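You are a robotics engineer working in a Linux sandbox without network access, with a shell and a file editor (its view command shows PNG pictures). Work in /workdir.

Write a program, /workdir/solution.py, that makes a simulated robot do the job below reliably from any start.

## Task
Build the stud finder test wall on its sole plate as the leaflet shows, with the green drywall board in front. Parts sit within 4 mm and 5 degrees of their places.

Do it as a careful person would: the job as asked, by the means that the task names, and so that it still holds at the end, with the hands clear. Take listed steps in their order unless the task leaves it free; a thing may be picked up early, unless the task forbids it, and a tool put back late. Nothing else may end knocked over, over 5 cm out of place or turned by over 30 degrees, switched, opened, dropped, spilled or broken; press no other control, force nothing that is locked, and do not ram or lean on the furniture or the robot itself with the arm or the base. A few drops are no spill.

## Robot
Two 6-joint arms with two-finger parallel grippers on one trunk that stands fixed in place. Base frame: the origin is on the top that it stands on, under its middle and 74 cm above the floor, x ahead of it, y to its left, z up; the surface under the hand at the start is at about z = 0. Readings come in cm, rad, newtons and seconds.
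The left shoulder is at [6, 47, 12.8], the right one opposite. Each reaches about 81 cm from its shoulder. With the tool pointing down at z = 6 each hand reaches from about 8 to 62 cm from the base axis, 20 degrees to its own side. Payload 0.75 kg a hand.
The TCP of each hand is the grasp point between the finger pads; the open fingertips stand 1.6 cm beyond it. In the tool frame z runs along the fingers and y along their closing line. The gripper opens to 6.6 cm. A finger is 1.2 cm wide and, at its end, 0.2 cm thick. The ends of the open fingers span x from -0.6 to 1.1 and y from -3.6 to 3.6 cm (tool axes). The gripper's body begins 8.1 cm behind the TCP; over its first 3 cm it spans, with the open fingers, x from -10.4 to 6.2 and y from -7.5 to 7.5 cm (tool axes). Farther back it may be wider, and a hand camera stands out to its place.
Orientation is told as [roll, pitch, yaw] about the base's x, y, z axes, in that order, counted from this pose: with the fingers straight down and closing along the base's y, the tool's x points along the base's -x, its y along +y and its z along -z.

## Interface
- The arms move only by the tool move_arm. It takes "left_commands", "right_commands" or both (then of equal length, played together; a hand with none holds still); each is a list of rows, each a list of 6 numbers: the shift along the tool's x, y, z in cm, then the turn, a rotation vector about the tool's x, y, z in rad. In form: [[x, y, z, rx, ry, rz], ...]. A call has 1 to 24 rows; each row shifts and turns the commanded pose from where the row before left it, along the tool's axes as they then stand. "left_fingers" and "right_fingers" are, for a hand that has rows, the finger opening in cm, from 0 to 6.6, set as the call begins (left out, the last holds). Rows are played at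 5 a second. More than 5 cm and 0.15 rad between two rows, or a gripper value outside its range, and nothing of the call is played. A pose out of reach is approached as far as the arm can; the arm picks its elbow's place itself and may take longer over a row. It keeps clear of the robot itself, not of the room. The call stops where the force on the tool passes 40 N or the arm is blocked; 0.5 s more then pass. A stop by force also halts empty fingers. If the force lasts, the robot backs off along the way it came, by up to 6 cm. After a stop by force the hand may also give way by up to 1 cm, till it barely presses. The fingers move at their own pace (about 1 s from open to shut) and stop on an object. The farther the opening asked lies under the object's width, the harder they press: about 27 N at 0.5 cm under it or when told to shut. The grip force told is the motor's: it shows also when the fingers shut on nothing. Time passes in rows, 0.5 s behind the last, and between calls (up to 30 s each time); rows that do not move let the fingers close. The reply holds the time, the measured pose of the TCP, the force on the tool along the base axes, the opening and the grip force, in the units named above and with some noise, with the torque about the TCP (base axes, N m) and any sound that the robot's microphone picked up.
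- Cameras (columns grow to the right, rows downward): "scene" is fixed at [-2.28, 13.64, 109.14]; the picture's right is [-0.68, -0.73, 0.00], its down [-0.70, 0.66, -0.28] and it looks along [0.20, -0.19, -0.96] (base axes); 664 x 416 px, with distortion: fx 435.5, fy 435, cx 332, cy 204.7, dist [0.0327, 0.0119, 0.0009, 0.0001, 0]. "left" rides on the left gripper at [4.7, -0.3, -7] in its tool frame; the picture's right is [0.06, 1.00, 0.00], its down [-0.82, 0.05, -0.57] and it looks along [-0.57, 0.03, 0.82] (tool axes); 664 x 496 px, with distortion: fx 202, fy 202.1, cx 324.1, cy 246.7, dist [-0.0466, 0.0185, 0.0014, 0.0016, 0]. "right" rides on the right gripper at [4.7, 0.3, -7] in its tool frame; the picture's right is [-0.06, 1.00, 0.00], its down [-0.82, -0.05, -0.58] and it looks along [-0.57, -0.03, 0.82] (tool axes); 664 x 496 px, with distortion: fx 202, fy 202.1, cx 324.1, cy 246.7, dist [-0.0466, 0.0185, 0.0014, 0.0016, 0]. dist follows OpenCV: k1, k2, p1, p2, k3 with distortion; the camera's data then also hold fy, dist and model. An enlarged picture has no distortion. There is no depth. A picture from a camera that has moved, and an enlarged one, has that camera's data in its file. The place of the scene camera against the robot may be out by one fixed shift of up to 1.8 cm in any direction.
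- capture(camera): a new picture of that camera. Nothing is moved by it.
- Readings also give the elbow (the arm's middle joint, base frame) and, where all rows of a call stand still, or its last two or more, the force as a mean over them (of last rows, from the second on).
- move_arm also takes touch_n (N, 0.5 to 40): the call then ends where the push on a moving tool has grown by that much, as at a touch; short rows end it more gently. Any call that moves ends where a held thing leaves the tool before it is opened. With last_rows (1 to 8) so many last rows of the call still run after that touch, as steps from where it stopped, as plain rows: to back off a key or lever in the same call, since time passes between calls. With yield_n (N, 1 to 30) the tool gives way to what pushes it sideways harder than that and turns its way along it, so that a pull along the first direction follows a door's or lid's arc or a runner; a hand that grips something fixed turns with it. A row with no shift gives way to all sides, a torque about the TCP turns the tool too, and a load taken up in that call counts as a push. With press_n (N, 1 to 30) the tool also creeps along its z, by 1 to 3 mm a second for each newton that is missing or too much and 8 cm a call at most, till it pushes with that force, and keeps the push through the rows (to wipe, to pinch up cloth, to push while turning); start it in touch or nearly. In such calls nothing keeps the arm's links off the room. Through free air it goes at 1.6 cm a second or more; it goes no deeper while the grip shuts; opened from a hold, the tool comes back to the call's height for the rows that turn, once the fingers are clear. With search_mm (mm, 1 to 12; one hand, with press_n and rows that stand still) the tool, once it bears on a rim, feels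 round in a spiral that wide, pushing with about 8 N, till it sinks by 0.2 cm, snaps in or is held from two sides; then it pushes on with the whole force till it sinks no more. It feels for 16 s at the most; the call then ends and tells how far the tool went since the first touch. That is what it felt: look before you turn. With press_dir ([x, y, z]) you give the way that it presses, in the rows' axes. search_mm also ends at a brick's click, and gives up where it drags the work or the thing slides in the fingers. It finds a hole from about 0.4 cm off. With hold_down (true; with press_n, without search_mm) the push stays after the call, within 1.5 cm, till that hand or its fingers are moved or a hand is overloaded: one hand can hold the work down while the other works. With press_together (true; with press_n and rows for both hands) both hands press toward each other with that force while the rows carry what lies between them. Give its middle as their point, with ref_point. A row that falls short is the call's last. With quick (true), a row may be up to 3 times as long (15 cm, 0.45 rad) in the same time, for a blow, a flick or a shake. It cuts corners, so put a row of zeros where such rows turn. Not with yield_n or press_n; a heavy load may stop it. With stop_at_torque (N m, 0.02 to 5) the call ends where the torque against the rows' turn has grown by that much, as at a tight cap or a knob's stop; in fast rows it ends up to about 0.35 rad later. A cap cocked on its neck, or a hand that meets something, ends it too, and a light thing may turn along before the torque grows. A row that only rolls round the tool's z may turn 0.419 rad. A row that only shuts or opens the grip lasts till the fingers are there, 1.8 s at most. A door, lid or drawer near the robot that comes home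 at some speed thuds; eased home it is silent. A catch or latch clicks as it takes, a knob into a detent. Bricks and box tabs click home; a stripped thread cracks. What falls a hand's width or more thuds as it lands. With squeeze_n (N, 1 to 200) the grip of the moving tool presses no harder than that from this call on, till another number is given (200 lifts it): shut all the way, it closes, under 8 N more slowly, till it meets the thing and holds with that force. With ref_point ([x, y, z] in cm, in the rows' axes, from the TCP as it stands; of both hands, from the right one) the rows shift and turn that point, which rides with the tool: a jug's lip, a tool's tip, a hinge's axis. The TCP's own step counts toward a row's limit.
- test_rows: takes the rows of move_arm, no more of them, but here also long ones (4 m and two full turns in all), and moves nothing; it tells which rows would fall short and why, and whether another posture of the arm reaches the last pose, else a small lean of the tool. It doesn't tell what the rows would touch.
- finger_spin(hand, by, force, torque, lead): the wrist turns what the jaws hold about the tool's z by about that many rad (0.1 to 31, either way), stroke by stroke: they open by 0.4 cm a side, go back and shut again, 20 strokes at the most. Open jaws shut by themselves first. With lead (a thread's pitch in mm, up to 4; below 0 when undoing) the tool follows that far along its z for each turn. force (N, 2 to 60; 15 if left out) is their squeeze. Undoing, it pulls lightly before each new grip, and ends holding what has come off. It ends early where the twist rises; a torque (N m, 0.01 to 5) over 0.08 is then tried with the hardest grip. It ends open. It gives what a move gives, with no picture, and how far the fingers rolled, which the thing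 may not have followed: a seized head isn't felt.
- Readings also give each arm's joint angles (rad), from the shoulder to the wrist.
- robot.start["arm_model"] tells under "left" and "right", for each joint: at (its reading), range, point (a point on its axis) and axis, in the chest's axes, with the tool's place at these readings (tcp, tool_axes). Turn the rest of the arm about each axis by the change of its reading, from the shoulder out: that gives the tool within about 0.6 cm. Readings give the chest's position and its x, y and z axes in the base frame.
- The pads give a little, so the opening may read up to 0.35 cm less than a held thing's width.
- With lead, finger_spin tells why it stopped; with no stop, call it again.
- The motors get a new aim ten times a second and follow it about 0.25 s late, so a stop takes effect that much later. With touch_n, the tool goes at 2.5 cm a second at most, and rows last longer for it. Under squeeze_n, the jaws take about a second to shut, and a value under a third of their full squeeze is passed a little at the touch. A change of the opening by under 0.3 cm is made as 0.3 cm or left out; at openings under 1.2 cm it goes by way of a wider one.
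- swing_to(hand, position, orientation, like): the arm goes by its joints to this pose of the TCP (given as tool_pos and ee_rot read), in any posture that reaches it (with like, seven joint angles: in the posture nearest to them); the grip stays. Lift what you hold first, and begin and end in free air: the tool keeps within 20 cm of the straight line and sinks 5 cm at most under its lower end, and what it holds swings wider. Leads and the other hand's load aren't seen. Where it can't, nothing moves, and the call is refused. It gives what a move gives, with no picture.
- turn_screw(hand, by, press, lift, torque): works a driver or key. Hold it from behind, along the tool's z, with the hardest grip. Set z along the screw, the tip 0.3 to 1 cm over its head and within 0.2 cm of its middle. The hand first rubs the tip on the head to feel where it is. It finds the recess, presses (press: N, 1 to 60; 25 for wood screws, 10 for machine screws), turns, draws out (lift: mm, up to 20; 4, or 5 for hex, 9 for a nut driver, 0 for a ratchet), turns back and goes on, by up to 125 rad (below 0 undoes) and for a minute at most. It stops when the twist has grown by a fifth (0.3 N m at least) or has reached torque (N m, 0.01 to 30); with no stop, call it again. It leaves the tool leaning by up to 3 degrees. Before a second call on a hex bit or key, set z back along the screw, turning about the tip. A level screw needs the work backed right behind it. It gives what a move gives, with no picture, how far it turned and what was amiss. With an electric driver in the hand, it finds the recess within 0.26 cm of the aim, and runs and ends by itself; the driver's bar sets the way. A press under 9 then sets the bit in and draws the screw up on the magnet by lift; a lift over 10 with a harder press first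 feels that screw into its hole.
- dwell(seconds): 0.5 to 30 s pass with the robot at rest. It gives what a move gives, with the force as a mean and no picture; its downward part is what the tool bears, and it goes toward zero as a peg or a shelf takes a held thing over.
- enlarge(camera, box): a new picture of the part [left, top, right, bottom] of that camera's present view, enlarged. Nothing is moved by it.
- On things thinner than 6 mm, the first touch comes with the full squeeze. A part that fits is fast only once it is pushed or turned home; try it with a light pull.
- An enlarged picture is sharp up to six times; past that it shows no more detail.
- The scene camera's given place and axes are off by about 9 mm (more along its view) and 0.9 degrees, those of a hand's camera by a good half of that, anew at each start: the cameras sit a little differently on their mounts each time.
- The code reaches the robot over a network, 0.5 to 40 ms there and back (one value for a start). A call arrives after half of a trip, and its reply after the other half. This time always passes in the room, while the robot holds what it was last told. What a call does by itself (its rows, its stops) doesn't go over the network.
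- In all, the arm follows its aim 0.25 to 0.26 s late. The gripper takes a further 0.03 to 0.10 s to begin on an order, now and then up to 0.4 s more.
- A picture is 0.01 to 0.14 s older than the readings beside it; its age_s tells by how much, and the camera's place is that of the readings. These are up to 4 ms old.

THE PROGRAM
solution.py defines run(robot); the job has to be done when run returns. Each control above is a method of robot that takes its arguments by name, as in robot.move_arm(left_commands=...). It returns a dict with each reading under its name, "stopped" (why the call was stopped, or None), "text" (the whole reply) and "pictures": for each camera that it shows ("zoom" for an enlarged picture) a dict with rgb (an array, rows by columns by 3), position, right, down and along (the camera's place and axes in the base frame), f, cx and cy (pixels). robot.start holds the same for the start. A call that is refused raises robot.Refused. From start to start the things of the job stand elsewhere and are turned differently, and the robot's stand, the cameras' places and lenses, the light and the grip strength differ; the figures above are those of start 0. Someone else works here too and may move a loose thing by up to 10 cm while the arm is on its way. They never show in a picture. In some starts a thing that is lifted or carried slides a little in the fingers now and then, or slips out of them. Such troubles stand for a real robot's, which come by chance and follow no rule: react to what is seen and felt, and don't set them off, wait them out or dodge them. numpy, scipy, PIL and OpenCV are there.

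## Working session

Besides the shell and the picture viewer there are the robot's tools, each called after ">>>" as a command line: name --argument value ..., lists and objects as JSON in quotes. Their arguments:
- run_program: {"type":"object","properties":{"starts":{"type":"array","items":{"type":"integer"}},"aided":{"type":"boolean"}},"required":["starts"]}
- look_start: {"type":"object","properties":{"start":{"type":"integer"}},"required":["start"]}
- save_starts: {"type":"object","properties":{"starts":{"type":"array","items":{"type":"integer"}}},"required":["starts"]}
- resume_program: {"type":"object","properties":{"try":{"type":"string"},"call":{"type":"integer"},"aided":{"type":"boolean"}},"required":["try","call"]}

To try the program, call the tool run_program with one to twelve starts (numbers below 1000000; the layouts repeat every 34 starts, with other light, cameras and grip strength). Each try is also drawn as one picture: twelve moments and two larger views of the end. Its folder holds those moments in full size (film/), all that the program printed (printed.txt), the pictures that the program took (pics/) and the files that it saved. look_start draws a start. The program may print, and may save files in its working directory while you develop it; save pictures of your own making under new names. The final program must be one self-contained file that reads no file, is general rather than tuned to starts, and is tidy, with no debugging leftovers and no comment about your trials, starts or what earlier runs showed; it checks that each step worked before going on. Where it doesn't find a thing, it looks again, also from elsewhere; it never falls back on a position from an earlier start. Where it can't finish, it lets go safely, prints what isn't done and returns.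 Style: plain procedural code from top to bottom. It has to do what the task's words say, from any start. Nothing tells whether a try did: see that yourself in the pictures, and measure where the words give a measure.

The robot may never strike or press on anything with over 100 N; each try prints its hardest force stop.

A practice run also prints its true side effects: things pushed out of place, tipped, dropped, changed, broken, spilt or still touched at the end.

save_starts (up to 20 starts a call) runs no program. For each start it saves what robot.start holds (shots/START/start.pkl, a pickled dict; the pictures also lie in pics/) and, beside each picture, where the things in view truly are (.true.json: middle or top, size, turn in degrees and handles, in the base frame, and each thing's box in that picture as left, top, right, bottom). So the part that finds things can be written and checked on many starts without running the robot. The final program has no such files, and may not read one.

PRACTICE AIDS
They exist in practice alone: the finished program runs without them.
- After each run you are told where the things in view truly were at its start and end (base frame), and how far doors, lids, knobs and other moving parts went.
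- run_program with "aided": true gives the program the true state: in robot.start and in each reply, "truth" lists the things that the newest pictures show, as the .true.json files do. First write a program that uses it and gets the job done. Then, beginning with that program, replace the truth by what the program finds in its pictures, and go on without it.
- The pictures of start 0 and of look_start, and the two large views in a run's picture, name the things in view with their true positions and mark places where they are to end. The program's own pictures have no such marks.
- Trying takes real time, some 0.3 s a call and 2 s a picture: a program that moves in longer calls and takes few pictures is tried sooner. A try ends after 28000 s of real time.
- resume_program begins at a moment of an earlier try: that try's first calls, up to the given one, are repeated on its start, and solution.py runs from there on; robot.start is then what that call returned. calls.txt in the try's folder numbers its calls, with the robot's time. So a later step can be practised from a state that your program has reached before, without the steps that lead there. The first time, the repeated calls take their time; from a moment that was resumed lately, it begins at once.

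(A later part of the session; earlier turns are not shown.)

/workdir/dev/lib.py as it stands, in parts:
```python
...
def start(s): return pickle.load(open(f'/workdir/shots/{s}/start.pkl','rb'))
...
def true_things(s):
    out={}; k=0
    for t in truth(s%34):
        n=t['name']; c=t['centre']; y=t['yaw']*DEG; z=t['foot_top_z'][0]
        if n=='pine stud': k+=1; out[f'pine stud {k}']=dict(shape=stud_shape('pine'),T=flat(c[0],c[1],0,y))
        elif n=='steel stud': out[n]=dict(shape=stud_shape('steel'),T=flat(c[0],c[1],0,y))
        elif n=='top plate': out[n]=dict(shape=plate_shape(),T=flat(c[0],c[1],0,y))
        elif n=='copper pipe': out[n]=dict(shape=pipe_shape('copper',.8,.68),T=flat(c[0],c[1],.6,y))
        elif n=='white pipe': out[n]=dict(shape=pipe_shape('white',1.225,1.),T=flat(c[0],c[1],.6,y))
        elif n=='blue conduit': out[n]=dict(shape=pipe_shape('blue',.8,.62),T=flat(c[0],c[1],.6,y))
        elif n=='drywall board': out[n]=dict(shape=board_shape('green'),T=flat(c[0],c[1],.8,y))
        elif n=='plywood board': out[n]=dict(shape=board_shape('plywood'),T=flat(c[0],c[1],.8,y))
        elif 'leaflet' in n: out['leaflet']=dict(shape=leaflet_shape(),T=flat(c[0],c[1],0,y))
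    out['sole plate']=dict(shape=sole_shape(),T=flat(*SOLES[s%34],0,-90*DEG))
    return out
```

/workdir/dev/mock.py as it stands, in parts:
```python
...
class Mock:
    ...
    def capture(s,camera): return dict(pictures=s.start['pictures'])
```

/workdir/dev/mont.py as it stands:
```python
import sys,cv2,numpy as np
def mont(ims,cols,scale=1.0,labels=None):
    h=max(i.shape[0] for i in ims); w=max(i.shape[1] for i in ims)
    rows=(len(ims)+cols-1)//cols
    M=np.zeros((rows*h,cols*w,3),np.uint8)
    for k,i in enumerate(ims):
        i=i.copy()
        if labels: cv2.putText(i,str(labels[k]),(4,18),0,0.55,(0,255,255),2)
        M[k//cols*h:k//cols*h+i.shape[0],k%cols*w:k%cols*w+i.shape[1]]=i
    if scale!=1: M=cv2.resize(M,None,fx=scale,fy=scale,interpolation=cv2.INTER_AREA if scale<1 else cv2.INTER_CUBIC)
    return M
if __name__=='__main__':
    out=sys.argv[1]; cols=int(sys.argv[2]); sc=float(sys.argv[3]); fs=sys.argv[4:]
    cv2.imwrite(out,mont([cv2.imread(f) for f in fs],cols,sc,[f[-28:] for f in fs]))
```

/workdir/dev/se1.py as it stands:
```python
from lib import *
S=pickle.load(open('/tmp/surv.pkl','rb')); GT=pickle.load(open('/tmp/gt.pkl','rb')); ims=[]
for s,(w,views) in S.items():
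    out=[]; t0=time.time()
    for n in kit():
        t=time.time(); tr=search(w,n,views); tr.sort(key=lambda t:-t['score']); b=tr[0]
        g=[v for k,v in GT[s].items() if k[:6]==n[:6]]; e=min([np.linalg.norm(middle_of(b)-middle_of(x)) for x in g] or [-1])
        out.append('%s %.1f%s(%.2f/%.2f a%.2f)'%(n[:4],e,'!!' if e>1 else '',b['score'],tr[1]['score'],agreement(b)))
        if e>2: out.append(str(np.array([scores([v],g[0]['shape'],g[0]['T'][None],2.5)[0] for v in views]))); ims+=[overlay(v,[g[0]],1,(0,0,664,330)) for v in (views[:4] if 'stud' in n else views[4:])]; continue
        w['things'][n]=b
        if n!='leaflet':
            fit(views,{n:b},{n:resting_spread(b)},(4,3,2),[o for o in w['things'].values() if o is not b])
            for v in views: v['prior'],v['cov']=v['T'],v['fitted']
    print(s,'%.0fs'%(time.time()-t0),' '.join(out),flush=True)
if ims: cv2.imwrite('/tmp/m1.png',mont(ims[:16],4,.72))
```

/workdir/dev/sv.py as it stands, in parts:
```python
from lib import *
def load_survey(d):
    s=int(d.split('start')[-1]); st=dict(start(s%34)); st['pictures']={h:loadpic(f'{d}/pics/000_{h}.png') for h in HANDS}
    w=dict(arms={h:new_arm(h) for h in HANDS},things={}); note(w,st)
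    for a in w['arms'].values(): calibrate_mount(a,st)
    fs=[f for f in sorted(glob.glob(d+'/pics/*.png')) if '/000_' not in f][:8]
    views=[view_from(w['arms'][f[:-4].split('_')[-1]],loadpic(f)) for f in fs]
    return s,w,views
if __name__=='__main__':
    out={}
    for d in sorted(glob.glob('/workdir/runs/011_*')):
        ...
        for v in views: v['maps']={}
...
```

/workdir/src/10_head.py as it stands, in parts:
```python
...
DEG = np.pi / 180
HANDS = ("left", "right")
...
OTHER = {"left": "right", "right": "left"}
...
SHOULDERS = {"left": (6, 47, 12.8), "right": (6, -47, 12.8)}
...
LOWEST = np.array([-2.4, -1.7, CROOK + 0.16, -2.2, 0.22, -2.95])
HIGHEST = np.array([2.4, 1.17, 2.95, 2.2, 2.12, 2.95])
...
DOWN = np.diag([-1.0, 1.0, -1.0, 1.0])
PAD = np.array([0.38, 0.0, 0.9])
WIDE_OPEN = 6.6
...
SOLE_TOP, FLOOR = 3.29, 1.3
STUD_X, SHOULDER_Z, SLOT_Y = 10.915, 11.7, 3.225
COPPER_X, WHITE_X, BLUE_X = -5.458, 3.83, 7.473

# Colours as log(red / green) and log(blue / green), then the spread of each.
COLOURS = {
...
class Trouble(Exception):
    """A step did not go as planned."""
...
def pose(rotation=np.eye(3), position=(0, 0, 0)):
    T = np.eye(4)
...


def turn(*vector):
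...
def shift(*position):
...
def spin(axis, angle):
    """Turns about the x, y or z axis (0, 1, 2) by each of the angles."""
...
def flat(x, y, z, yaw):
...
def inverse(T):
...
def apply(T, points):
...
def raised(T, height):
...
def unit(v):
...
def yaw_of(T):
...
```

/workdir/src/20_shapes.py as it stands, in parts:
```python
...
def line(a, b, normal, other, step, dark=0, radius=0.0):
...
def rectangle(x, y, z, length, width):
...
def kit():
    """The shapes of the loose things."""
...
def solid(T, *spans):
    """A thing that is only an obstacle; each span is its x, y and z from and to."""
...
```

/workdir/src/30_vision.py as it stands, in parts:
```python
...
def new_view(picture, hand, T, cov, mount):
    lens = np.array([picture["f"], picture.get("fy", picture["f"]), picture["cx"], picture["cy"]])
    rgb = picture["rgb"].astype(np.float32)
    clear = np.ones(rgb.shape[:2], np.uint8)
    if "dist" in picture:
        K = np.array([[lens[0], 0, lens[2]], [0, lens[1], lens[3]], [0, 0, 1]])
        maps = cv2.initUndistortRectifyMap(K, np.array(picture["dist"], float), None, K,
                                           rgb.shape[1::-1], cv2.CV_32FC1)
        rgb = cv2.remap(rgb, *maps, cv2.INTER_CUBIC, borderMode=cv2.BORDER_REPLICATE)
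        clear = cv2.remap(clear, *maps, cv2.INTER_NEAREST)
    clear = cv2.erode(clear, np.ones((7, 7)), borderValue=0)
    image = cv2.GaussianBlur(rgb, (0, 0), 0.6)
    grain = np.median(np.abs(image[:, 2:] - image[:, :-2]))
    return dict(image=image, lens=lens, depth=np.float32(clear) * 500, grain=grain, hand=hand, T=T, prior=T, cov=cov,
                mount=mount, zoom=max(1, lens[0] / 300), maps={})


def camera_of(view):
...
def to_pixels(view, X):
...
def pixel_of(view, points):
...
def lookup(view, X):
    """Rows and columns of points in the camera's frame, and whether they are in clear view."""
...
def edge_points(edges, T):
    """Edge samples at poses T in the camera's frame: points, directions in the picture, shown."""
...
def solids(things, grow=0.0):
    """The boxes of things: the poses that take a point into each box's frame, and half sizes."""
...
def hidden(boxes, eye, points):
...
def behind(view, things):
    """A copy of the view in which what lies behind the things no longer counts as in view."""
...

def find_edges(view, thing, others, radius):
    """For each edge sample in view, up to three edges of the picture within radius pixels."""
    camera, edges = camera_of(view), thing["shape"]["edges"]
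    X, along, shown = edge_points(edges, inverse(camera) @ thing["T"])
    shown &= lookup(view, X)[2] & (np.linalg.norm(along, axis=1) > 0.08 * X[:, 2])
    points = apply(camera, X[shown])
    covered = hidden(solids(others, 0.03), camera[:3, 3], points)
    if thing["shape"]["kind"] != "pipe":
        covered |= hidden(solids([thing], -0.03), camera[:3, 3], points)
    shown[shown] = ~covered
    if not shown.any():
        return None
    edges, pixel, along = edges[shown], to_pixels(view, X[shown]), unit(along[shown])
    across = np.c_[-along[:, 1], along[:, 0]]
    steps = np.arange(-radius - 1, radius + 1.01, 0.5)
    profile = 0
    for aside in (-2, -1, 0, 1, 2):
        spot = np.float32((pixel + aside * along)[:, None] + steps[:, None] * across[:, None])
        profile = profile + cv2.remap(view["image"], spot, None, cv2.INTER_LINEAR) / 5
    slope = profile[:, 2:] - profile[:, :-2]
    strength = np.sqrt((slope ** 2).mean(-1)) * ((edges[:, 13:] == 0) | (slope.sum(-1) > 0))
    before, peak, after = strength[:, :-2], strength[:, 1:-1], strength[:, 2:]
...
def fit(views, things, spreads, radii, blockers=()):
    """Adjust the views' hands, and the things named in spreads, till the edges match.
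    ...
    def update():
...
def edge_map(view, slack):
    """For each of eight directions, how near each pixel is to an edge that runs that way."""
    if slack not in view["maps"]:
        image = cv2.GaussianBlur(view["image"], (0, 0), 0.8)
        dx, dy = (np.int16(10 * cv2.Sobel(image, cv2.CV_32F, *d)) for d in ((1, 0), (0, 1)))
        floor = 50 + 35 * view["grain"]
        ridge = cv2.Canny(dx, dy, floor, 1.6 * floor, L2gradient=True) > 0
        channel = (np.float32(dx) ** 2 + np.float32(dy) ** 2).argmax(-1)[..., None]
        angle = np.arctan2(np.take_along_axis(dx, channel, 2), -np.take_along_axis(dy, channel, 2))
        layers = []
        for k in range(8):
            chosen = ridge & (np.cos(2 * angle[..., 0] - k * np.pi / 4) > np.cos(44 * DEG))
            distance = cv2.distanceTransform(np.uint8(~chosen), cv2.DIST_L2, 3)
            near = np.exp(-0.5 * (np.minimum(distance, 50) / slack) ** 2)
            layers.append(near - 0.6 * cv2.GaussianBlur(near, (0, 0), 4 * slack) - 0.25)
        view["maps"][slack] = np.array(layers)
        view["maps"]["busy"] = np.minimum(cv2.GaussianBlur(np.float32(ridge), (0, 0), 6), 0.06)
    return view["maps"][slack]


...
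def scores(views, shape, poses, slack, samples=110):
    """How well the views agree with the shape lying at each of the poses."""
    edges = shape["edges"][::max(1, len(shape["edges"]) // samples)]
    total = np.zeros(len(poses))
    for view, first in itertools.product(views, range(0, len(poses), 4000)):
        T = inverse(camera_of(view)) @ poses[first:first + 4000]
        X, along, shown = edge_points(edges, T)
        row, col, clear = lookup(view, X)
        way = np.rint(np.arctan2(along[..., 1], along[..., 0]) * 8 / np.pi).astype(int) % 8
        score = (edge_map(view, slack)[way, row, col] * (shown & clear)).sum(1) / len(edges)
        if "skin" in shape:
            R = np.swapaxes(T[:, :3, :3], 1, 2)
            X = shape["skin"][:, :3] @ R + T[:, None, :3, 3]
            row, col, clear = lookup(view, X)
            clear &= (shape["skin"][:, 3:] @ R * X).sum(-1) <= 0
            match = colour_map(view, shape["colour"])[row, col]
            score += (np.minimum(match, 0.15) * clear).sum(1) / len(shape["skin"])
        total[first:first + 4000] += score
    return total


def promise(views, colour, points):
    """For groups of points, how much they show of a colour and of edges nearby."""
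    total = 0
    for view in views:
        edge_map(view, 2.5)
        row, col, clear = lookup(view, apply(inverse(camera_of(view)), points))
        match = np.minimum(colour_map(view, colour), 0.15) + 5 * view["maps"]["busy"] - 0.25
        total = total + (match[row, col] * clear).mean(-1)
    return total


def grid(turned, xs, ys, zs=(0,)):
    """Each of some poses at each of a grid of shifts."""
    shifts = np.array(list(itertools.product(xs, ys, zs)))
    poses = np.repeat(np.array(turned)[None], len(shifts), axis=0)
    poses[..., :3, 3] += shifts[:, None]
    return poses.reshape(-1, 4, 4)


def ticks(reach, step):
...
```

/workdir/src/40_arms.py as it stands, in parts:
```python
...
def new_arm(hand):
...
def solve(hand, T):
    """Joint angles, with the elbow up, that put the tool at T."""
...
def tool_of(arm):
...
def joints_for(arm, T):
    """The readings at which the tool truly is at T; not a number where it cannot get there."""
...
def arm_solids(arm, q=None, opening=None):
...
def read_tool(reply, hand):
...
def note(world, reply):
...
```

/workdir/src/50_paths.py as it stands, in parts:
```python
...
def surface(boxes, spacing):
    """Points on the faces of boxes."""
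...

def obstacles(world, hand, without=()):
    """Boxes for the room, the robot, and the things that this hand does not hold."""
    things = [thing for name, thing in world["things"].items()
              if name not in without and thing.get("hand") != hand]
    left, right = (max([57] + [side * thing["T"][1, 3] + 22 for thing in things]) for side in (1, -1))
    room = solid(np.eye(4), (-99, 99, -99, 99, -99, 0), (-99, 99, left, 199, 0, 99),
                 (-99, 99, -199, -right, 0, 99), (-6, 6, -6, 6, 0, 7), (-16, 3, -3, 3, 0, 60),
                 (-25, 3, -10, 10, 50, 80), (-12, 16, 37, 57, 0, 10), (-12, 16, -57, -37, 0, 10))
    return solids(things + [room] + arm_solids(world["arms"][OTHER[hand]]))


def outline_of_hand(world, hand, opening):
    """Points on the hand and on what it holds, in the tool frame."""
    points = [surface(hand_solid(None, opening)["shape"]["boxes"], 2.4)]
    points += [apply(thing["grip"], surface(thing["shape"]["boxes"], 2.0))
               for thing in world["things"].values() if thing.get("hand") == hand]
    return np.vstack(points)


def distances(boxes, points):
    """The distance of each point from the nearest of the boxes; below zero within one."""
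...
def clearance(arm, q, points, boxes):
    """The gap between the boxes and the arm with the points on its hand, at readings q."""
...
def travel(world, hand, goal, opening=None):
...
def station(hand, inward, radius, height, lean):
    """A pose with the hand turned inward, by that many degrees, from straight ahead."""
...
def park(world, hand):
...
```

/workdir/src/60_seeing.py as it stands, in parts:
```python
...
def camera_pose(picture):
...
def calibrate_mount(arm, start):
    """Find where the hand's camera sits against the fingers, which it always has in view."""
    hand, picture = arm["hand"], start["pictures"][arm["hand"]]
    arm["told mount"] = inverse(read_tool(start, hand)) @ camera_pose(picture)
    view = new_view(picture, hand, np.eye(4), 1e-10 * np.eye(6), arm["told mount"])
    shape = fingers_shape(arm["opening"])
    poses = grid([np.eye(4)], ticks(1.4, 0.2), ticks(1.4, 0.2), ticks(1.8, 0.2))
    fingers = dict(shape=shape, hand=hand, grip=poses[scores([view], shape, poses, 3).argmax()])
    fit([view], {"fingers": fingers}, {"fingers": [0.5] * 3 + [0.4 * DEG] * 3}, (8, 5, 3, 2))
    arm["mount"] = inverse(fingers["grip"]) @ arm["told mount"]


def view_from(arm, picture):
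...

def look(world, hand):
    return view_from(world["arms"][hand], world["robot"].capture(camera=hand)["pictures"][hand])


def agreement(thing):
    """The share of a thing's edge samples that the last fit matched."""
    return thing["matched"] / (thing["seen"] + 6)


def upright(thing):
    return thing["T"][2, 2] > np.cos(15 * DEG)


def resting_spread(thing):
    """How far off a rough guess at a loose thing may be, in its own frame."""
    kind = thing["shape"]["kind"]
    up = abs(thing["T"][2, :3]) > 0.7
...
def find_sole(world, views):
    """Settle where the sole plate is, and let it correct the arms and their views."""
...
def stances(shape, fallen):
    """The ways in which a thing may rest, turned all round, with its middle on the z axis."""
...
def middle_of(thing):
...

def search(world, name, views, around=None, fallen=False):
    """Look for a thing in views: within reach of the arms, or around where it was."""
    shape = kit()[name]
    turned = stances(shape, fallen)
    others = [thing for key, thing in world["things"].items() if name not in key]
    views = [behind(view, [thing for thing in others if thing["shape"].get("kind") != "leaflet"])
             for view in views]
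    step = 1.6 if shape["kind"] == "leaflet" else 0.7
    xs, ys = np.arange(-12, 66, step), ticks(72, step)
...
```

```bash
cd /workdir && python - <<'E'
import re
p='src/30_vision.py'; s=open(p).read()
a=s.index('def promise('); b=s.index('def grid(')
s=s[:a]+s[b:]
s=s.replace('''        view["maps"]["busy"] = np.minimum(cv2.GaussianBlur(np.float32(ridge), (0, 0), 6), 0.06)\n''','')
s=s.replace('''(shown & clear)).sum(1) / len(edges)''','''(shown & clear)).sum(1) / max(1, len(edges))''')
s=s.replace('''    return dict(image=image, lens=lens, depth=np.float32(clear) * 500, grain=grain, hand=hand, T=T, prior=T, cov=cov,
                mount=mount, zoom=max(1, lens[0] / 300), maps={})''','''    return dict(image=image, lens=lens, depth=np.float32(clear) * 500, grain=grain, hand=hand,
                T=T, prior=T, cov=cov, mount=mount, zoom=max(1, lens[0] / 300), maps={})''')
open(p,'w').write(s)
p='src/60_seeing.py'; s=open(p).read()
a=s.index('def search(')
s=s[:a]+'''def sketch(shape, height, fallen):
    """What shows of a thing however it is turned: its colour, and the sides of a slim one."""
    kind, none = shape["kind"], (0, 0, 0)
    core, edges = [(0, 0, height * share) for share in (0.6, 0.9, 1.2, 1.5, 1.8)], np.zeros((0, 14))
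    if kind == "plate":
        core = rectangle(0, 0, 1.8, 2.8, 2.8)
    elif kind == "leaflet":
        core = rectangle(0, 0, 13, 4, 20)
    elif kind != "board" and not fallen:
        radius = shape["boxes"][0][1][1]
        edges = np.vstack([line(core[0], core[-1], none, none, 1.5, 0, r) for r in (-radius, radius)])
    return dict(colour=shape["colour"], edges=edges, skin=np.c_[core, np.zeros_like(core)])


def search(world, name, views, around=None, fallen=False):
    """Look for a thing in views: within reach of the arms, or around where it was."""
    shape = kit()[name]
    turned = stances(shape, fallen)
    others = [thing for key, thing in world["things"].items() if name not in key]
    views = [behind(view, [thing for thing in others if thing["shape"].get("kind") != "leaflet"])
             for view in views]
    if not turned:
        return None
    xs, ys = np.arange(-12, 66, 0.7), ticks(72, 0.7)
    if shape["kind"] == "leaflet":
        xs, ys = np.arange(30, 70, 1.6), ticks(50, 1.6)
    elif around is not None:
        xs, ys = around[0] + ticks(13, 0.7), around[1] + ticks(13, 0.7)
    height = apply(turned[0], shape["boxes"][0][0])[2]
    spots = grid([np.eye(4)], xs, ys)
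    spots = spots[distances(solids(others), spots[:, :3, 3] + (0, 0, height + 0.5)) > 0.3]
    spots = spots[np.argsort(-scores(views, sketch(shape, height, fallen), spots, 4))]
    poses = (spots[:min(1500, 30000 // len(turned)), None] @ np.array(turned)).reshape(-1, 4, 4)
    score = scores(views, shape, poses, 2.5, 50)
    middles, trials = apply(poses, [shape["boxes"][0][0]])[:, 0], []
    for _ in range(3):
        best = score.argmax()
        score[np.linalg.norm(middles - middles[best], axis=1) < 3] = -np.inf
        pivot = shift(*middles[best])
        turns = [pivot @ spin(2, yaw * DEG) @ inverse(pivot) @ poses[best] for yaw in (-6, -2, 0, 2, 6)]
        near = grid(turns, ticks(0.7, 0.3), ticks(0.7, 0.3))
        thing = dict(shape=shape, T=near[scores(views, shape, near, 1.5).argmax()])
        fit([dict(view) for view in views], {name: thing}, {name: resting_spread(thing)}, (4, 3, 2), others)
        each = [scores([view], shape, thing["T"][None], 1.5)[0] for view in views]
        trials.append(dict(thing, score=np.maximum(each, -0.1).sum(), best=max(each)))
    return trials
'''
open(p,'w').write(s)
E
cd dev && sed -i "s/a%.2f)'%(n\[:4\],e,'!!' if e>1 else '',b\['score'\],tr\[1\]\['score'\],agreement(b))/a%.2f b%.2f\/%.2f)'%(n[:4],e,'!!' if e>1 else '',b['score'],tr[1]['score'],agreement(b),b['best'],tr[1]['best'])/" se1.py && python sv.py >/dev/null && python se1.py
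```

```text
0 47s leaf 1.5!!(1.02/0.21 a0.64 b0.22/0.12) top  0.0(1.71/0.38 a0.89 b0.47/0.17) dryw 0.0(1.39/0.75 a0.70 b0.29/0.17) plyw 0.1(0.91/0.44 a0.72 b0.24/0.09) pine 0.0(1.60/1.09 a0.77 b0.31/0.27) pine 0.1(1.14/-0.05 a0.72 b0.27/0.04) copp 0.1(2.06/0.05 a0.70 b0.53/0.05) blue 0.1(2.38/0.04 a0.76 b0.52/0.04) whit 0.1(1.84/0.29 a0.80 b0.56/0.10) stee 0.1(1.55/0.23 a0.72 b0.33/0.17)
11 49s leaf -1.0(0.81/-0.11 a0.54 b0.19/0.06) top  0.0(3.01/0.92 a0.92 b0.49/0.20) dryw 0.1(1.28/0.61 a0.78 b0.25/0.15) plyw 0.2(1.00/0.66 a0.74 b0.25/0.17) pine 0.0(1.14/0.63 a0.70 b0.27/0.27) pine 0.1(0.52/0.07 a0.59 b0.22/0.13) copp 0.1(1.59/0.00 a0.68 b0.44/0.00) blue 0.6(0.32/0.00 a0.66 b0.52/0.00) whit 0.2(0.79/0.60 a0.61 b0.51/0.19) stee 0.1(0.67/0.08 a0.59 b0.16/0.07)
14 46s leaf 1.7!!(1.11/0.41 a0.65 b0.30/0.11) top  0.0(1.20/0.51 a0.91 b0.30/0.15) dryw 0.7(1.27/0.68 a0.80 b0.27/0.19) plyw 0.1(1.19/0.46 a0.66 b0.26/0.12) pine 0.0(1.49/1.41 a0.60 b0.26/0.28) pine 0.0(1.41/-0.13 a0.66 b0.28/0.06) copp 0.1(1.23/0.50 a0.62 b0.47/0.24) blue 0.3(1.00/0.08 a0.46 b0.37/0.10) whit 0.1(1.48/0.42 a0.67 b0.51/0.14) stee 0.0(0.87/0.12 a0.56 b0.21/0.10)
18 49s leaf 0.0(1.14/0.24 a0.63 b0.21/0.16) top  0.0(3.09/0.99 a0.93 b0.50/0.22) dryw 0.0(1.24/0.72 a0.65 b0.27/0.25) plyw 0.0(0.85/0.41 a0.57 b0.21/0.13) pine 0.1(1.48/1.06 a0.75 b0.26/0.25) pine 0.1(1.07/0.35 a0.64 b0.25/0.16) copp 0.1(1.78/0.05 a0.59 b0.45/0.05) blue 0.0(0.90/0.05 a0.77 b0.53/0.05) whit 0.0(0.88/0.58 a0.73 b0.46/0.15) stee 0.1(1.47/0.26 a0.70 b0.32/0.14)
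3 52s leaf 1.4!!(1.14/0.04 a0.52 b0.32/0.09) top  0.0(3.06/1.12 a0.94 b0.52/0.21) dryw 0.0(1.54/0.76 a0.77 b0.31/0.20) plyw 0.1(1.04/0.61 a0.68 b0.25/0.15) pine 0.0(1.72/1.43 a0.72 b0.30/0.32) pine 0.0(1.46/-0.09 a0.76 b0.32/0.02) copp 0.1(1.78/0.04 a0.66 b0.47/0.04) blue 0.1(1.78/0.04 a0.73 b0.53/0.04) whit 0.1(1.83/0.48 a0.83 b0.56/0.14) stee 0.0(1.37/0.20 a0.73 b0.33/0.14)
7 50s leaf 0.7(1.41/0.47 a0.67 b0.30/0.14) top  0.0(1.18/0.46 a0.69 b0.48/0.18) dryw 0.0(1.57/0.87 a0.73 b0.34/0.24) plyw 0.7(0.80/0.22 a0.57 b0.18/0.08) pine 0.0(1.43/1.39 a0.75 b0.32/0.31) pine 0.0(1.41/0.08 a0.74 b0.31/0.16) copp 0.8(1.03/0.00 a0.58 b0.43/0.00) blue 0.1(1.50/0.64 a0.63 b0.44/0.26) whit 0.5(1.77/0.55 a0.58 b0.48/0.24) stee 0.1(0.68/-0.03 a0.73 b0.34/0.08)
9 47s leaf 1.1!!(1.21/0.52 a0.68 b0.32/0.18) top  0.3(1.79/0.44 a0.86 b0.50/0.20) dryw 0.2(1.54/0.69 a0.72 b0.34/0.14) plyw 0.3(1.28/0.50 a0.69 b0.33/0.16) pine 0.3(1.22/1.22 a0.58 b0.30/0.31) pine 0.3(1.25/-0.09 a0.64 b0.31/0.04) copp 0.3(2.07/0.09 a0.70 b0.45/0.09) blue 0.8(1.46/0.09 a0.82 b0.55/0.09) whit 0.2(1.86/0.21 a0.83 b0.57/0.11) stee 0.4(0.76/-0.02 a0.60 b0.29/0.06)
```

```bash
cd /workdir && ls runs/*/pics/*zoom*.png | head -8; for f in $(ls runs/*/pics/*zoom*.json | head -3); do cat $f; echo; python -c "import cv2,sys;print(cv2.imread('${f%.json}.png').shape)"; done; grep -h enlarge runs/00[3-9]*/calls.txt | head -5; ls runs/011_start0; head -c 1200 runs/011_start0/calls.txt; python -c "
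import pickle;s=pickle.load(open('shots/0/start.pkl','rb'));print({k:v for k,v in s['pictures']['left'].items() if k!='rgb'});print(s.keys())"; python -c "
import json;print(json.load(open('shots/0/pics/000_scene.true.json'))['things'][:3])"
```

```text
runs/003_start4/pics/001_zoom.png
runs/003_start4/pics/002_zoom.png
runs/003_start4/pics/003_zoom.png
runs/003_start4/pics/004_zoom.png
runs/003_start4/pics/005_zoom.png
runs/003_start4/pics/006_zoom.png
runs/003_start4/pics/007_zoom.png
runs/003_start4/pics/008_zoom.png
{"position": [-15.72, 39.08, 95.41], "right": [-0.7121, -0.702, 0.0], "down": [-0.5776, 0.5859, -0.5684], "along": [0.399, -0.4048, -0.8228], "f": 1133.7, "cx": 612.7, "cy": 524.6, "age_s": 0.076}
(415, 664, 3)
{"position": [-15.72, 39.08, 95.41], "right": [-0.7121, -0.702, 0.0], "down": [-0.5776, 0.5859, -0.5684], "along": [0.399, -0.4048, -0.8228], "f": 2417.7, "cx": 1196.6, "cy": 795.9, "age_s": 0.082}
(415, 664, 3)
{"position": [-15.72, 39.08, 95.41], "right": [-0.7121, -0.702, 0.0], "down": [-0.5776, 0.5859, -0.5684], "along": [0.399, -0.4048, -0.8228], "f": 2420.5, "cx": 1198.5, "cy": 502.1, "age_s": 0.089}
(415, 664, 3)
1 0.1 s enlarge
2 0.1 s enlarge
3 0.1 s enlarge
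4 0.2 s enlarge
5 0.2 s enlarge
calls.txt
film
film.png
pics
printed.txt
solution.py
1 1.3 s swing_to
2 6.8 s move_arm
3 8.5 s move_arm
4 10.8 s move_arm
5 12.0 s swing_to
6 14.7 s move_arm
7 16.9 s move_arm
8 19.2 s move_arm
9 21.1 s move_arm
10 21.1 s capture
11 23.7 s move_arm
12 23.7 s capture
13 26.7 s move_arm
14 26.7 s capture
15 29.3 s move_arm
16 29.3 s capture
17 31.6 s move_arm
18 34.1 s move_arm
19 36.0 s move_arm
20 36.0 s capture
21 38.6 s move_arm
22 38.6 s capture
23 41.6 s move_arm
24 41.6 s capture
25 44.1 s move_arm
26 44.1 s capture
{'position': array([24.01,  1.28, 28.77]), 'right': array([-0.0495,  0.9985,  0.0218]), 'down': array([0.8234, 0.0284, 0.5668]), 'along': array([ 0.5653,  0.0461, -0.8236]), 'f': 202.0, 'cx': 324.1, 'cy': 246.7, 'fy': 202.1, 'dist': array([-0.0466,  0.0185,  0.0014,  0.0016,  0.    ]), 'model': 'radial', 'age_s': 0.037}
dict_keys(['stopped', 'text', 'clock', 'left_tool_pos', 'left_ee_rot', 'left_wrist_force', 'left_ft_torque', 'left_opening', 'left_grip_force', 'left_joint angles', 'left_elbow', 'right_tool_pos', 'right_ee_rot', 'right_wrist_force', 'right_ft_torque', 'right_opening', 'right_grip_force', 'right_joint angles', 'right_elbow', 'chest position', 'chest axes', 'pictures', 'arm_model'])
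[{'name': 'pine stud', 'centre': [20.7, 16.9, 6.7], 'size': [2.6, 3.8, 13.3], 'yaw': -128.0, 'tilt': 0, 'foot_top_z': [0.0, 13.3], 'box': [243, 248, 263, 271]}, {'name': 'steel stud', 'centre': [37.3, 32.7, 6.7], 'size': [2.6, 3.8, 13.3], 'yaw': -95.0, 'tilt': 0, 'foot_top_z': [0.0, 13.3], 'box': [138, 242, 175, 268]}, {'name': 'pine stud', 'centre': [42.8, 10.5, 6.7], 'size': [2.6, 3.8, 13.3], 'yaw': -111.0, 'tilt': 0, 'foot_top_z': [0.0, 13.3], 'box': [201, 163, 211, 182]}]
```

```bash
cd /workdir && python - <<'E'
import glob,json,cv2
for d in sorted(glob.glob('runs/*')):
    fs=sorted(glob.glob(d+'/pics/*zoom*.png'))
    if fs: print(d,len(fs),sorted({(cv2.imread(f).shape[:2],round(json.load(open(f[:-4]+'.json'))['f'])) for f in fs})[:8])
E
grep -n "enlarge" runs/00[4-9]*/solution.py | head -5
```

```text
runs/003_start4 10 [((415, 664), 1134), ((415, 664), 1541), ((415, 664), 1692), ((415, 664), 2087), ((415, 664), 2418), ((415, 664), 2420), ((415, 664), 2423)]
runs/007_start4 9 [((498, 664), 610), ((498, 664), 814), ((498, 664), 828), ((498, 664), 1072), ((498, 664), 1075), ((498, 664), 1107), ((498, 664), 1110)]
runs/007_start4/solution.py:67:                log(tag+'z',robot.enlarge(camera=h,box=[int(u[0]-half*1.33),int(u[1]-half),int(u[0]+half*1.33),int(u[1]+half)]),h=h)
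```

```bash
cd /workdir && python - <<'E'
p='src/30_vision.py'; s=open(p).read()
old=s[s.index('def find_edges('):s.index('    across = np.c_[-along')]
new='''def edges_in_view(view, thing, others):
    """The edge samples that a view shows, their points and their directions in the picture."""
    camera, edges = camera_of(view), thing["shape"]["edges"]
    X, along, shown = edge_points(edges, inverse(camera) @ thing["T"])
    shown &= lookup(view, X)[2] & (np.linalg.norm(along, axis=1) > 0.08 * X[:, 2])
    points = apply(camera, X[shown])
    covered = hidden(solids(others, 0.03), camera[:3, 3], points)
    if thing["shape"]["kind"] != "pipe":
        covered |= hidden(solids([thing], -0.03), camera[:3, 3], points)
    shown[shown] = ~covered
    return edges[shown], X[shown], unit(along[shown])


def find_edges(view, thing, others, radius):
    """For each edge sample in view, up to three edges of the picture within radius pixels."""
    edges, X, along = edges_in_view(view, thing, others)
    if not len(edges):
        return None
    pixel = to_pixels(view, X)
'''
s=s.replace(old,new); open(p,'w').write(s)

p='src/60_seeing.py'; s=open(p).read()
s=s.replace('''    arm["mount"] = inverse(fingers["grip"]) @ arm["told mount"]
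''','''    arm.update(mount=inverse(fingers["grip"]) @ arm["told mount"], picture=picture)
''')
s=s.replace('''def look(world, hand):
    return view_from(world["arms"][hand], world["robot"].capture(camera=hand)["pictures"][hand])
''','''def look(world, hand):
    return view_from(world["arms"][hand], world["robot"].capture(camera=hand)["pictures"][hand])


def look_closely(world, hand, points):
    """An enlarged view of the part of the picture that holds the points."""
    arm = world["arms"][hand]
    whole = view_from(arm, arm["picture"])
    whole["T"] = tool_of(arm)
    size = np.array(whole["depth"].shape[::-1])
    pixels = pixel_of(whole, points).clip(0, size)
    half = size * np.clip((np.ptp(pixels, axis=0) / size).max() + 0.05, 1 / 4, 1) / 2
    middle = np.clip((pixels.min(0) + pixels.max(0)) / 2, half, size - half)
    box = np.int32(np.r_[middle - half, middle + half]).tolist()
    return view_from(arm, world["robot"].enlarge(camera=hand, box=box)["pictures"]["zoom"])
''')
s=s.replace('''        each = [scores([view], shape, thing["T"][None], 1.5)[0] for view in views]
        trials.append(dict(thing, score=np.maximum(each, -0.1).sum(), best=max(each)))
    return trials
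''','''        trials.append((evidence(views, thing), thing))
    score, thing = max(trials, key=lambda trial: trial[0])
    return thing if score > 0.6 else None
''')
s=s.replace('''def search(world''','''def evidence(views, thing):
    """How strongly the views bear out a thing that has been fitted to them."""
    each = [scores([view], thing["shape"], thing["T"][None], 1.5)[0] for view in views]
    return (np.maximum(each, -0.1).sum() + max(each)) * (max(each) > 0.13 and agreement(thing) > 0.42)


def search(world''')
s+='''

def remember(world, name, thing):
    """Note where a loose thing is, and the block or stand that holds it upright."""
    things, kind = world["things"], thing["shape"]["kind"]
    things[name] = thing
    if kind in ("pipe", "board") and upright(thing) and distance_from_wall(world, thing) > 0:
        length, width = (3.2, 3.2) if kind == "pipe" else (8.3, 2.8)
        things[name + " holder"] = solid(flat(*thing["T"][:2, 3], 0, yaw_of(thing["T"])),
                                         (-length, length, -width, width, 0, 3))


def distance_from_wall(world, thing):
    """How far a thing's middle is beside the sole plate."""
    sole = world["things"]["sole plate"]
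    return (abs(apply(inverse(sole["T"]), middle_of(thing))) - sole["shape"]["boxes"][0][1])[:2].max()


def tour(world, stations):
    """Views of the table from both hands."""
    views = []
    for hand in HANDS:
        for place in stations:
            try:
                travel(world, hand, station(hand, *place), WIDE_OPEN)
            except Trouble:
                continue
            views.append(look(world, hand))
        park(world, hand)
    return views


def take_stock(world):
    """Look over the table, from more places if need be, till every loose thing is found."""
    things, views = world["things"], []
    last = {name: things.pop(name) for name in kit() if name in things and not things[name].get("seated")}
    for stations in ROUNDS:
        views += tour(world, stations)
        if "sole plate" not in things and not find_sole(world, views):
            continue
        for afresh, name in itertools.product((False, True), kit()):
            if name in things or not (afresh or name in last):
                continue
            if afresh:
                around = middle_of(last[name]) if name in last else None
                thing = (name in last and search(world, name, views, around)
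                         or search(world, name, views)
                         or name in last and search(world, name, views, around, fallen=True)
                         or search(world, name, views, fallen=True))
            else:
                thing = dict(shape=last[name]["shape"], T=last[name]["T"])
                fit([dict(view) for view in views], {name: thing}, {name: resting_spread(thing)},
                    (4, 3, 2), things.values())
                thing = evidence(views, thing) > 0.9 and thing
            if thing and name != "leaflet":
                fit(views, {name: thing}, {name: resting_spread(thing)}, (4, 3, 2), things.values())
                for view in views:
                    view["prior"], view["cov"] = view["T"], view["fitted"]
            if thing:
                remember(world, name, thing)
        if all(name in things for name in kit()):
            return
'''
open(p,'w').write(s)

p='src/10_head.py'; s=open(p).read()
s=s.replace('''# Colours as log''','''# Heights above its seat at which a part meets an opening, and the height at which it is let go.
GATES = {"stud": (2.0,), "plate": (1.6,), "pipe": (13.5, 2.0), "board": (2.0,)}
RELEASE = {"stud": 0.0, "plate": 0.0, "pipe": 0.7, "board": 1.0}
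OVERHEAD = 18.5

# Rounds of places from which to look over the table: degrees inward, radius, height and lean.
ROUNDS = ([(75, 26, 33, -2), (55, 20, 34, 8), (28, 31, 34, 6), (-5, 17, 33, 0), (25, 18, 34, 3)],
          [(88, 20, 32, 0), (62, 36, 32, 8), (40, 38, 32, 8), (8, 28, 33, 0), (45, 14, 33, 0)],
          [(70, 14, 31, 0), (50, 29, 30, 0), (15, 12, 31, 0), (-20, 13, 31, 0)])

# Colours as log''')
open(p,'w').write(s)
E
cat > src/70_planning.py <<'E'
# ---------------------------------------------------------------- planning
# A hold is the tool's pose in a part's frame.  A spot is a pose at which the part rests, with the
# heights above it between which the hand has to work.

def holds(kind):
    """The ways to take a part between the pads, each with a cost; leaning adds to the reach."""
    height, offsets, step = {"stud": (9.8, [0], 90), "pipe": (13.8, [0], 15),
                             "plate": (1.15, [-3, 0, 3], 180), "board": (12.1, [-3, 0, 3], 180)}[kind]
    ways = list(itertools.product(offsets, range(0, 360, step), (-12, 0, 10, 20, 28, 36, 44, 52, 62, 72)))
    poses = [flat(offset, 0, height, yaw * DEG) @ spin(1, -lean * DEG) @ DOWN @ shift(*-PAD)
             for offset, yaw, lean in ways]
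    return np.array(poses), np.array([abs(offset) / 5 + (lean / 42) ** 2 for offset, _, lean in ways])


def width_in(shape, hold):
    half = shape["boxes"][0][1]
    return 2 * half[int(abs(hold[1, 1]) > 0.7)]


def strain(arm, T):
    """A cost for tool poses that grows near the joints' limits; infinite out of reach."""
    q = joints_for(arm, T)
    room = np.minimum(q - LOWEST, HIGHEST - q)
    cost = 2 * np.exp(-room / 0.1).sum(-1) + 0.2 * q[..., 3] ** 2 + 0.03 * q[..., 5] ** 2
    return np.where(room.min(-1) > 0.04, cost + np.exp((0.6 - q[..., 2]) / 0.25), np.inf)


def crowding(arm, T, points, boxes):
    """A cost for a tool pose that grows as the hand nears the boxes."""
    q, tips = joints_for(arm, T), points[:, 2] > -1.1
    gaps = clearance(arm, q, points[tips], boxes), clearance(arm, q, points[~tips], boxes)
    if gaps[0] < -0.6 or gaps[1] < 0.3:
        return np.inf
    return max(0, 0.9 - gaps[0]) ** 2 + 0.6 * max(0, 2.0 - gaps[1]) ** 2


def seats(world, name):
    """Where a part is to sit in the wall: every pose that will do."""
    things = world["things"]
    sole, kind = things["sole plate"]["T"], things[name]["shape"]["kind"]
    seat = sole @ shift(*world["places"][name])
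    if kind == "pipe":
        hole = apply(things["top plate"]["T"], (world["places"][name][0], 0, 0.9))
        seat = seat @ pose(turn(*np.cross((0, 0, 1), unit(apply(inverse(seat), hole)))))
    yaws = {"stud": (0, 180), "pipe": range(0, 360, 15)}.get(kind, (0,))
    return [seat @ spin(2, yaw * DEG) for yaw in yaws]


def relays(world, name):
    """Free places on the table where a part can be set down to be taken anew."""
    shape = world["things"][name]["shape"]
    if shape["kind"] not in ("stud", "plate"):
        return []
    yaws = np.arange(0, 360, 20) if shape["kind"] == "plate" else np.arange(0, 180, 30)
    poses = grid([flat(0, 0, 0, yaw * DEG) for yaw in yaws], np.arange(12, 46, 3), ticks(40, 4))
    points = apply(poses, surface(shape["boxes"][:1], 4) * (1, 1, 0) + (0, 0, 1.5))
    boxes = solids([thing for key, thing in world["things"].items() if key != name] + [room(world)[1]])
    gaps = distances(boxes, points.reshape(-1, 3)).reshape(len(poses), -1).min(1)
    return list(poses[gaps > (3.5 if shape["kind"] == "stud" else 2.0)])


def choose(world, name):
    """The hand, the hold and the spot for a part's next move: to its seat, or else to a relay."""
    thing = world["things"][name]
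    shape, kind = thing["shape"], thing["shape"]["kind"]
    poses, costs = holds(kind)
    ends = seats(world, name)
    spots = np.array([thing["T"]] + ends + relays(world, name))
    low, high = np.zeros(len(spots)), np.full(len(spots), 6.0)
    low[1:1 + len(ends)], high[1:1 + len(ends)] = RELEASE[kind], max(GATES[kind][0] + 2, 6)
    ways = list(itertools.product(HANDS, poses))
    table = np.vstack([sum(strain(world["arms"][hand], grid([np.eye(4)], [0], [0], heights)
                                  @ spots @ poses[:, None]) for heights in (low, high)) / 2
                       + costs[:, None] / 2 for hand in HANDS])
    checked, scenes = np.zeros(table.shape, bool), {}
    while True:
        first = table[:, :1] + table
        second = table + table[:, 1:1 + len(ends)].min(1, keepdims=True)
        total = first.min(0) + second.min(0) + 2.0
        total[0], total[1:1 + len(ends)] = np.inf, first.min(0)[1:1 + len(ends)]
        spot = total.argmin()
        if np.isinf(total[spot]):
            raise Trouble(f"no way to bring the {name} to its place")
        way, then = first[:, spot].argmin(), second[:, spot].argmin()
        steps = [(way, 0), (way, spot)]
        if spot > len(ends):
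            steps += [(then, spot), (then, 1 + table[then, 1:1 + len(ends)].argmin())]
        if all(checked[step] for step in steps):
            return (*ways[way], spots[spot], spot <= len(ends))
        for i, j in [step for step in steps if not checked[step]]:
            hand, hold = ways[i]
            key = hand, min(WIDE_OPEN, width_in(shape, hold) + (1.0 if 0 < j <= len(ends) else 2.6))
            if key not in scenes:
                scenes[key] = outline_of_hand(world, *key), obstacles(world, hand, [name])
            points, boxes = scenes[key]
            tool = raised(spots[j], low[j]) @ hold
            table[i, j] += crowding(world["arms"][hand], tool, points, boxes)
            if distances(solids([dict(thing, T=inverse(hold))]), points[points[:, 2] < -4.1]).min() < 0.7:
                table[i] = np.inf
            checked[i, j] = True


def foot_of(shape):
    """The corners of a part's underside."""
    half = shape["boxes"][0][1]
    return rectangle(0, 0, 0, 2 * half[0], 2 * half[1])


def wall_of(world, name=None):
    """What stands of the wall, and one more thing."""
    return {key: thing for key, thing in world["things"].items()
            if key in (name, "sole plate") or thing.get("seated")}


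def insight(view, thing, wall, blockers):
    """How much a view would tell about a thing's pose against the wall, as an inverse covariance."""
    known = []
    for group in ([thing], wall):
        rows = []
        for member in group:
            others = [other for other in wall + [thing] if other is not member] + blockers
            _, X, along = edges_in_view(view, member, others)
            slope = np.c_[-along[:, 1], along[:, 0]] / X[:, 2:]
            T = inverse(thing["T"]) @ camera_of(view)
            gradient = np.c_[slope, -(slope * X[:, :2]).sum(1) / X[:, 2]] @ T[:3, :3].T
            rows.append(np.c_[gradient, np.cross(apply(T, X), gradient)])
        known.append(np.vstack(rows).T @ np.vstack(rows) * 150 ** 2 + 1e-3 * np.eye(6))
    return known[0] @ np.linalg.solve(known[0] + known[1], known[1])


def vantages(world, hand, name, T):
    """Poses, best first, from which the free hand sees how a part at T stands to the wall."""
    arm, holder = world["arms"][hand], world["arms"][OTHER[hand]]
    thing, wall = dict(world["things"][name], T=T), list(wall_of(world).values())
    wall = [member for member in wall if member is not world["things"][name]]
    blockers = [other for key, other in world["things"].items() if key not in wall_of(world, name)]
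    known, solid_arm = np.diag(1 / np.square([0.3] * 3 + [2 * DEG] * 3)), []
    if thing.get("hand"):
        view = dict(view_from(holder, holder["picture"]), T=T @ inverse(thing["grip"]))
        known = known + insight(view, thing, wall, blockers)
        solid_arm = arm_solids(holder, joints_for(holder, view["T"]))
    work = T[:3, 3] + (0, 0, 2)
    toward = np.arctan2(*(SHOULDERS[hand] - work)[1::-1])
    poses = []
    for azimuth, elevation, distance, below in itertools.product(
            toward + ticks(80 * DEG, 16 * DEG), (22, 34, 48), (25, 32, 41), (12, 35, 55)):
        facing = spin(2, azimuth + np.pi) @ spin(1, (elevation - 90) * DEG) @ DOWN
        eye = work - distance * facing[:3, 2]
        poses.append(shift(*eye) @ facing @ spin(1, below * DEG) @ shift(*-arm["mount"][:3, 3]))
    poses = np.array(poses)
    costs = strain(arm, poses) / 2 + np.linalg.norm(poses[:, :3, 3] - tool_of(arm)[:3, 3], axis=1) / 150
    view, points = view_from(arm, arm["picture"]), outline_of_hand(world, hand, WIDE_OPEN)
    boxes = obstacles(world, hand, more=solid_arm + [thing])
    levers = np.array([np.c_[np.eye(3), np.cross(np.eye(3), p).T][:2] for p in foot_of(thing["shape"])])
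    for i in np.flatnonzero(costs < 2.5):
        if poses[i, 2, 3] < 9 or clearance(arm, joints_for(arm, poses[i]), points, boxes) < 4.5:
            costs[i] = np.inf
            continue
        cov = np.linalg.inv(known + insight(dict(view, T=poses[i]), thing, wall, blockers + solid_arm))
        costs[i] += np.log(np.trace(levers @ cov @ np.swapaxes(levers, 1, 2), axis1=1, axis2=2).max()) - 9
    return poses[np.argsort(costs)[:np.sum(costs < 0)]]
E
python - <<'E'
p='/workdir/src/50_paths.py'; s=open(p).read()
a=s.index('def obstacles('); b=s.index('def outline_of_hand')
s=s[:a]+'''def room(world):
    """The table, and apart from it the walls beyond the things and the robot's own stands."""
    left, right = (max([57] + [side * thing["T"][1, 3] + 22 for thing in world["things"].values()
                               if not thing.get("hand")]) for side in (1, -1))
    return [solid(np.eye(4), (-99, 99, -99, 99, -99, 0)),
            solid(np.eye(4), (-99, 99, left, 199, 0, 99), (-99, 99, -199, -right, 0, 99),
                  (-6, 6, -6, 6, 0, 7), (-16, 3, -3, 3, 0, 60), (-25, 3, -10, 10, 50, 80),
                  (-12, 16, 37, 57, 0, 10), (-12, 16, -57, -37, 0, 10))]


def obstacles(world, hand, without=(), more=()):
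    """Boxes for the room, the other arm, and the things that this hand does not hold."""
    things = [thing for name, thing in world["things"].items()
              if name not in without and thing.get("hand") != hand]
    return solids(things + room(world) + arm_solids(world["arms"][OTHER[hand]]) + list(more))


'''+s[b:]
open(p,'w').write(s)
E
cat > dev/pl1.py <<'E'
from lib import *
def fake_world(s):
    st=start(s%34); w=dict(arms={h:new_arm(h) for h in HANDS},things={}); note(w,st); tt=true_things(s)
    w['things']['sole plate']=tt.pop('sole plate')
    for n,t in tt.items(): remember(w,n,t)
    for h,a in w['arms'].items():
        a['q']=joints_for(a,station(h,25,18,34,3)); a['picture']=st['pictures'][h]; a['mount']=a['told mount']=inverse(read_tool(st,h))@camera_pose(a['picture'])
    T=w['things']; p=sorted(('pine stud 1','pine stud 2'),key=lambda n:distance_from_wall(w,T[n]))
    w['places']={p[0]:(STUD_X,0,FLOOR),p[1]:(-STUD_X,0,FLOOR),'steel stud':(0,0,FLOOR),'top plate':(0,0,FLOOR+SHOULDER_Z),'copper pipe':(COPPER_X,0,FLOOR),'white pipe':(WHITE_X,0,FLOOR),'blue conduit':(BLUE_X,0,FLOOR),'plywood board':(0,SLOT_Y,FLOOR),'drywall board':(0,-SLOT_Y,FLOOR)}
    return w
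if __name__=='__main__':
  for s in map(int,sys.argv[1:]):
    w=fake_world(s); out=[]; t0=time.time()
    for n in w['places']:
        o=''
        for k in range(3):
            try: h,hold,spot,fin=choose(w,n)
            except Trouble as e: o+='FAIL'; spot=seats(w,n)[0]; fin=True
            else: o+='%s%d'%(h[0].upper(),round(np.degrees(np.arccos(-hold[2,2]))))+('' if fin else '@%d,%d>'%tuple(spot[:2,3]))
            w['things'][n]['T']=spot
            if fin: break
        w['things'][n]['seated']=True; out.append(o)
    print(s,'%.0fs'%(time.time()-t0),' '.join(out),flush=True)
E
cd dev; (python pl1.py $(seq 0 16) > /tmp/o1 2>&1 & python pl1.py $(seq 17 33) > /tmp/o2 2>&1; wait); cat /tmp/o1 /tmp/o2
```

```text
0 4s R44 L0 L20 L12 R28 R12 R12 R20 R0
1 5s L44 L0 L20 L20 R28 R12 R36 R0 R0
2 4s R28 L10 L20 L12 R28 R10 R10 R20 R0
3 4s L44 L0 L20 L20 R28 R10 R10 R20 R0
4 10s L0@15,0>R0 L10 L28 L28 R20 R10 R10 R0 R12
5 4s L28 L0 L10 L0 R36 R20 R36 R20 R20
6 6s L36 L0 L20 L28 R28 R12 R36 R20 R0
7 5s L0 L0 L0 FAIL L0 L10 L28 FAIL FAIL
8 6s L44 L0 L20 L20 R28 R28 R20 R20 R0
9 5s L44 L0 L20 L20 R28 R10 R10 R0 R0
10 4s R28 L0 L20 L20 R28 R20 R12 R20 R0
11 6s R36 L20 L10@15,0>R0 R36 R10 R0 R0 R12 R12
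12 2s L0 L0 L0 FAIL L28 L36 R44 FAIL FAIL
13 4s L36 L0 L20 L20 R36 R20 R12 R20 R20
14 3s L20 L0 L0 L12 R36 R20 R28 R20 R20
15 5s R36 L10 L28 L28 R20 R0 R10 R12 R12
16 4s L28 L0 L10 L10 L28 R20 R12 R20 R20
17 11s L28 L0 L10 L12@39,36>L10 R36 R20 R28 R28 R20
18 9s R28 L20 L10@15,0>R0 L44 R10 R0 R0 R12 R12
19 5s L36 L0 L20 L20 R28 R20 R10 R20 R0
20 6s L44 L0 L20 L12 R28 R10 R12 R20 R0
21 7s L0@18,0>R10 L0 L20 L20 R28 R10 R28 R20 R0
22 6s L36 L0 L20 L20 R28 R10 R10 R20 R0
23 3s L20 L0 L20 L0 R36 R20 R28 R20 R20
24 6s R36 L0 L12 L20 R20 R10 R0 R12 R12
25 3s L20 L0 L0 L0 L52 R28 R28 R20 R28
26 4s L36 L0 L12 L10 R20 R12 R28 R12 R12
27 4s R20 L10 L36 L20 R20 R10 R12 R0 R12
28 3s L20 L0 L0 L0 R36 R20 R20 R20 R20
29 4s L36 L0 L20 L10 R28 R12 R36 R20 R0
30 4s L0@15,0>R0 L0 L20 L20 R28 R10 R10 R20 R0
31 4s L44 L0 L20 L20 R28 R20 R10 R20 R0
32 4s L36 L0 L10 L12 R28 R20 R10 R20 R0
33 8s R28 L20 L36 L0@18,0>R0 R20 R10 R0 R12 R12
```

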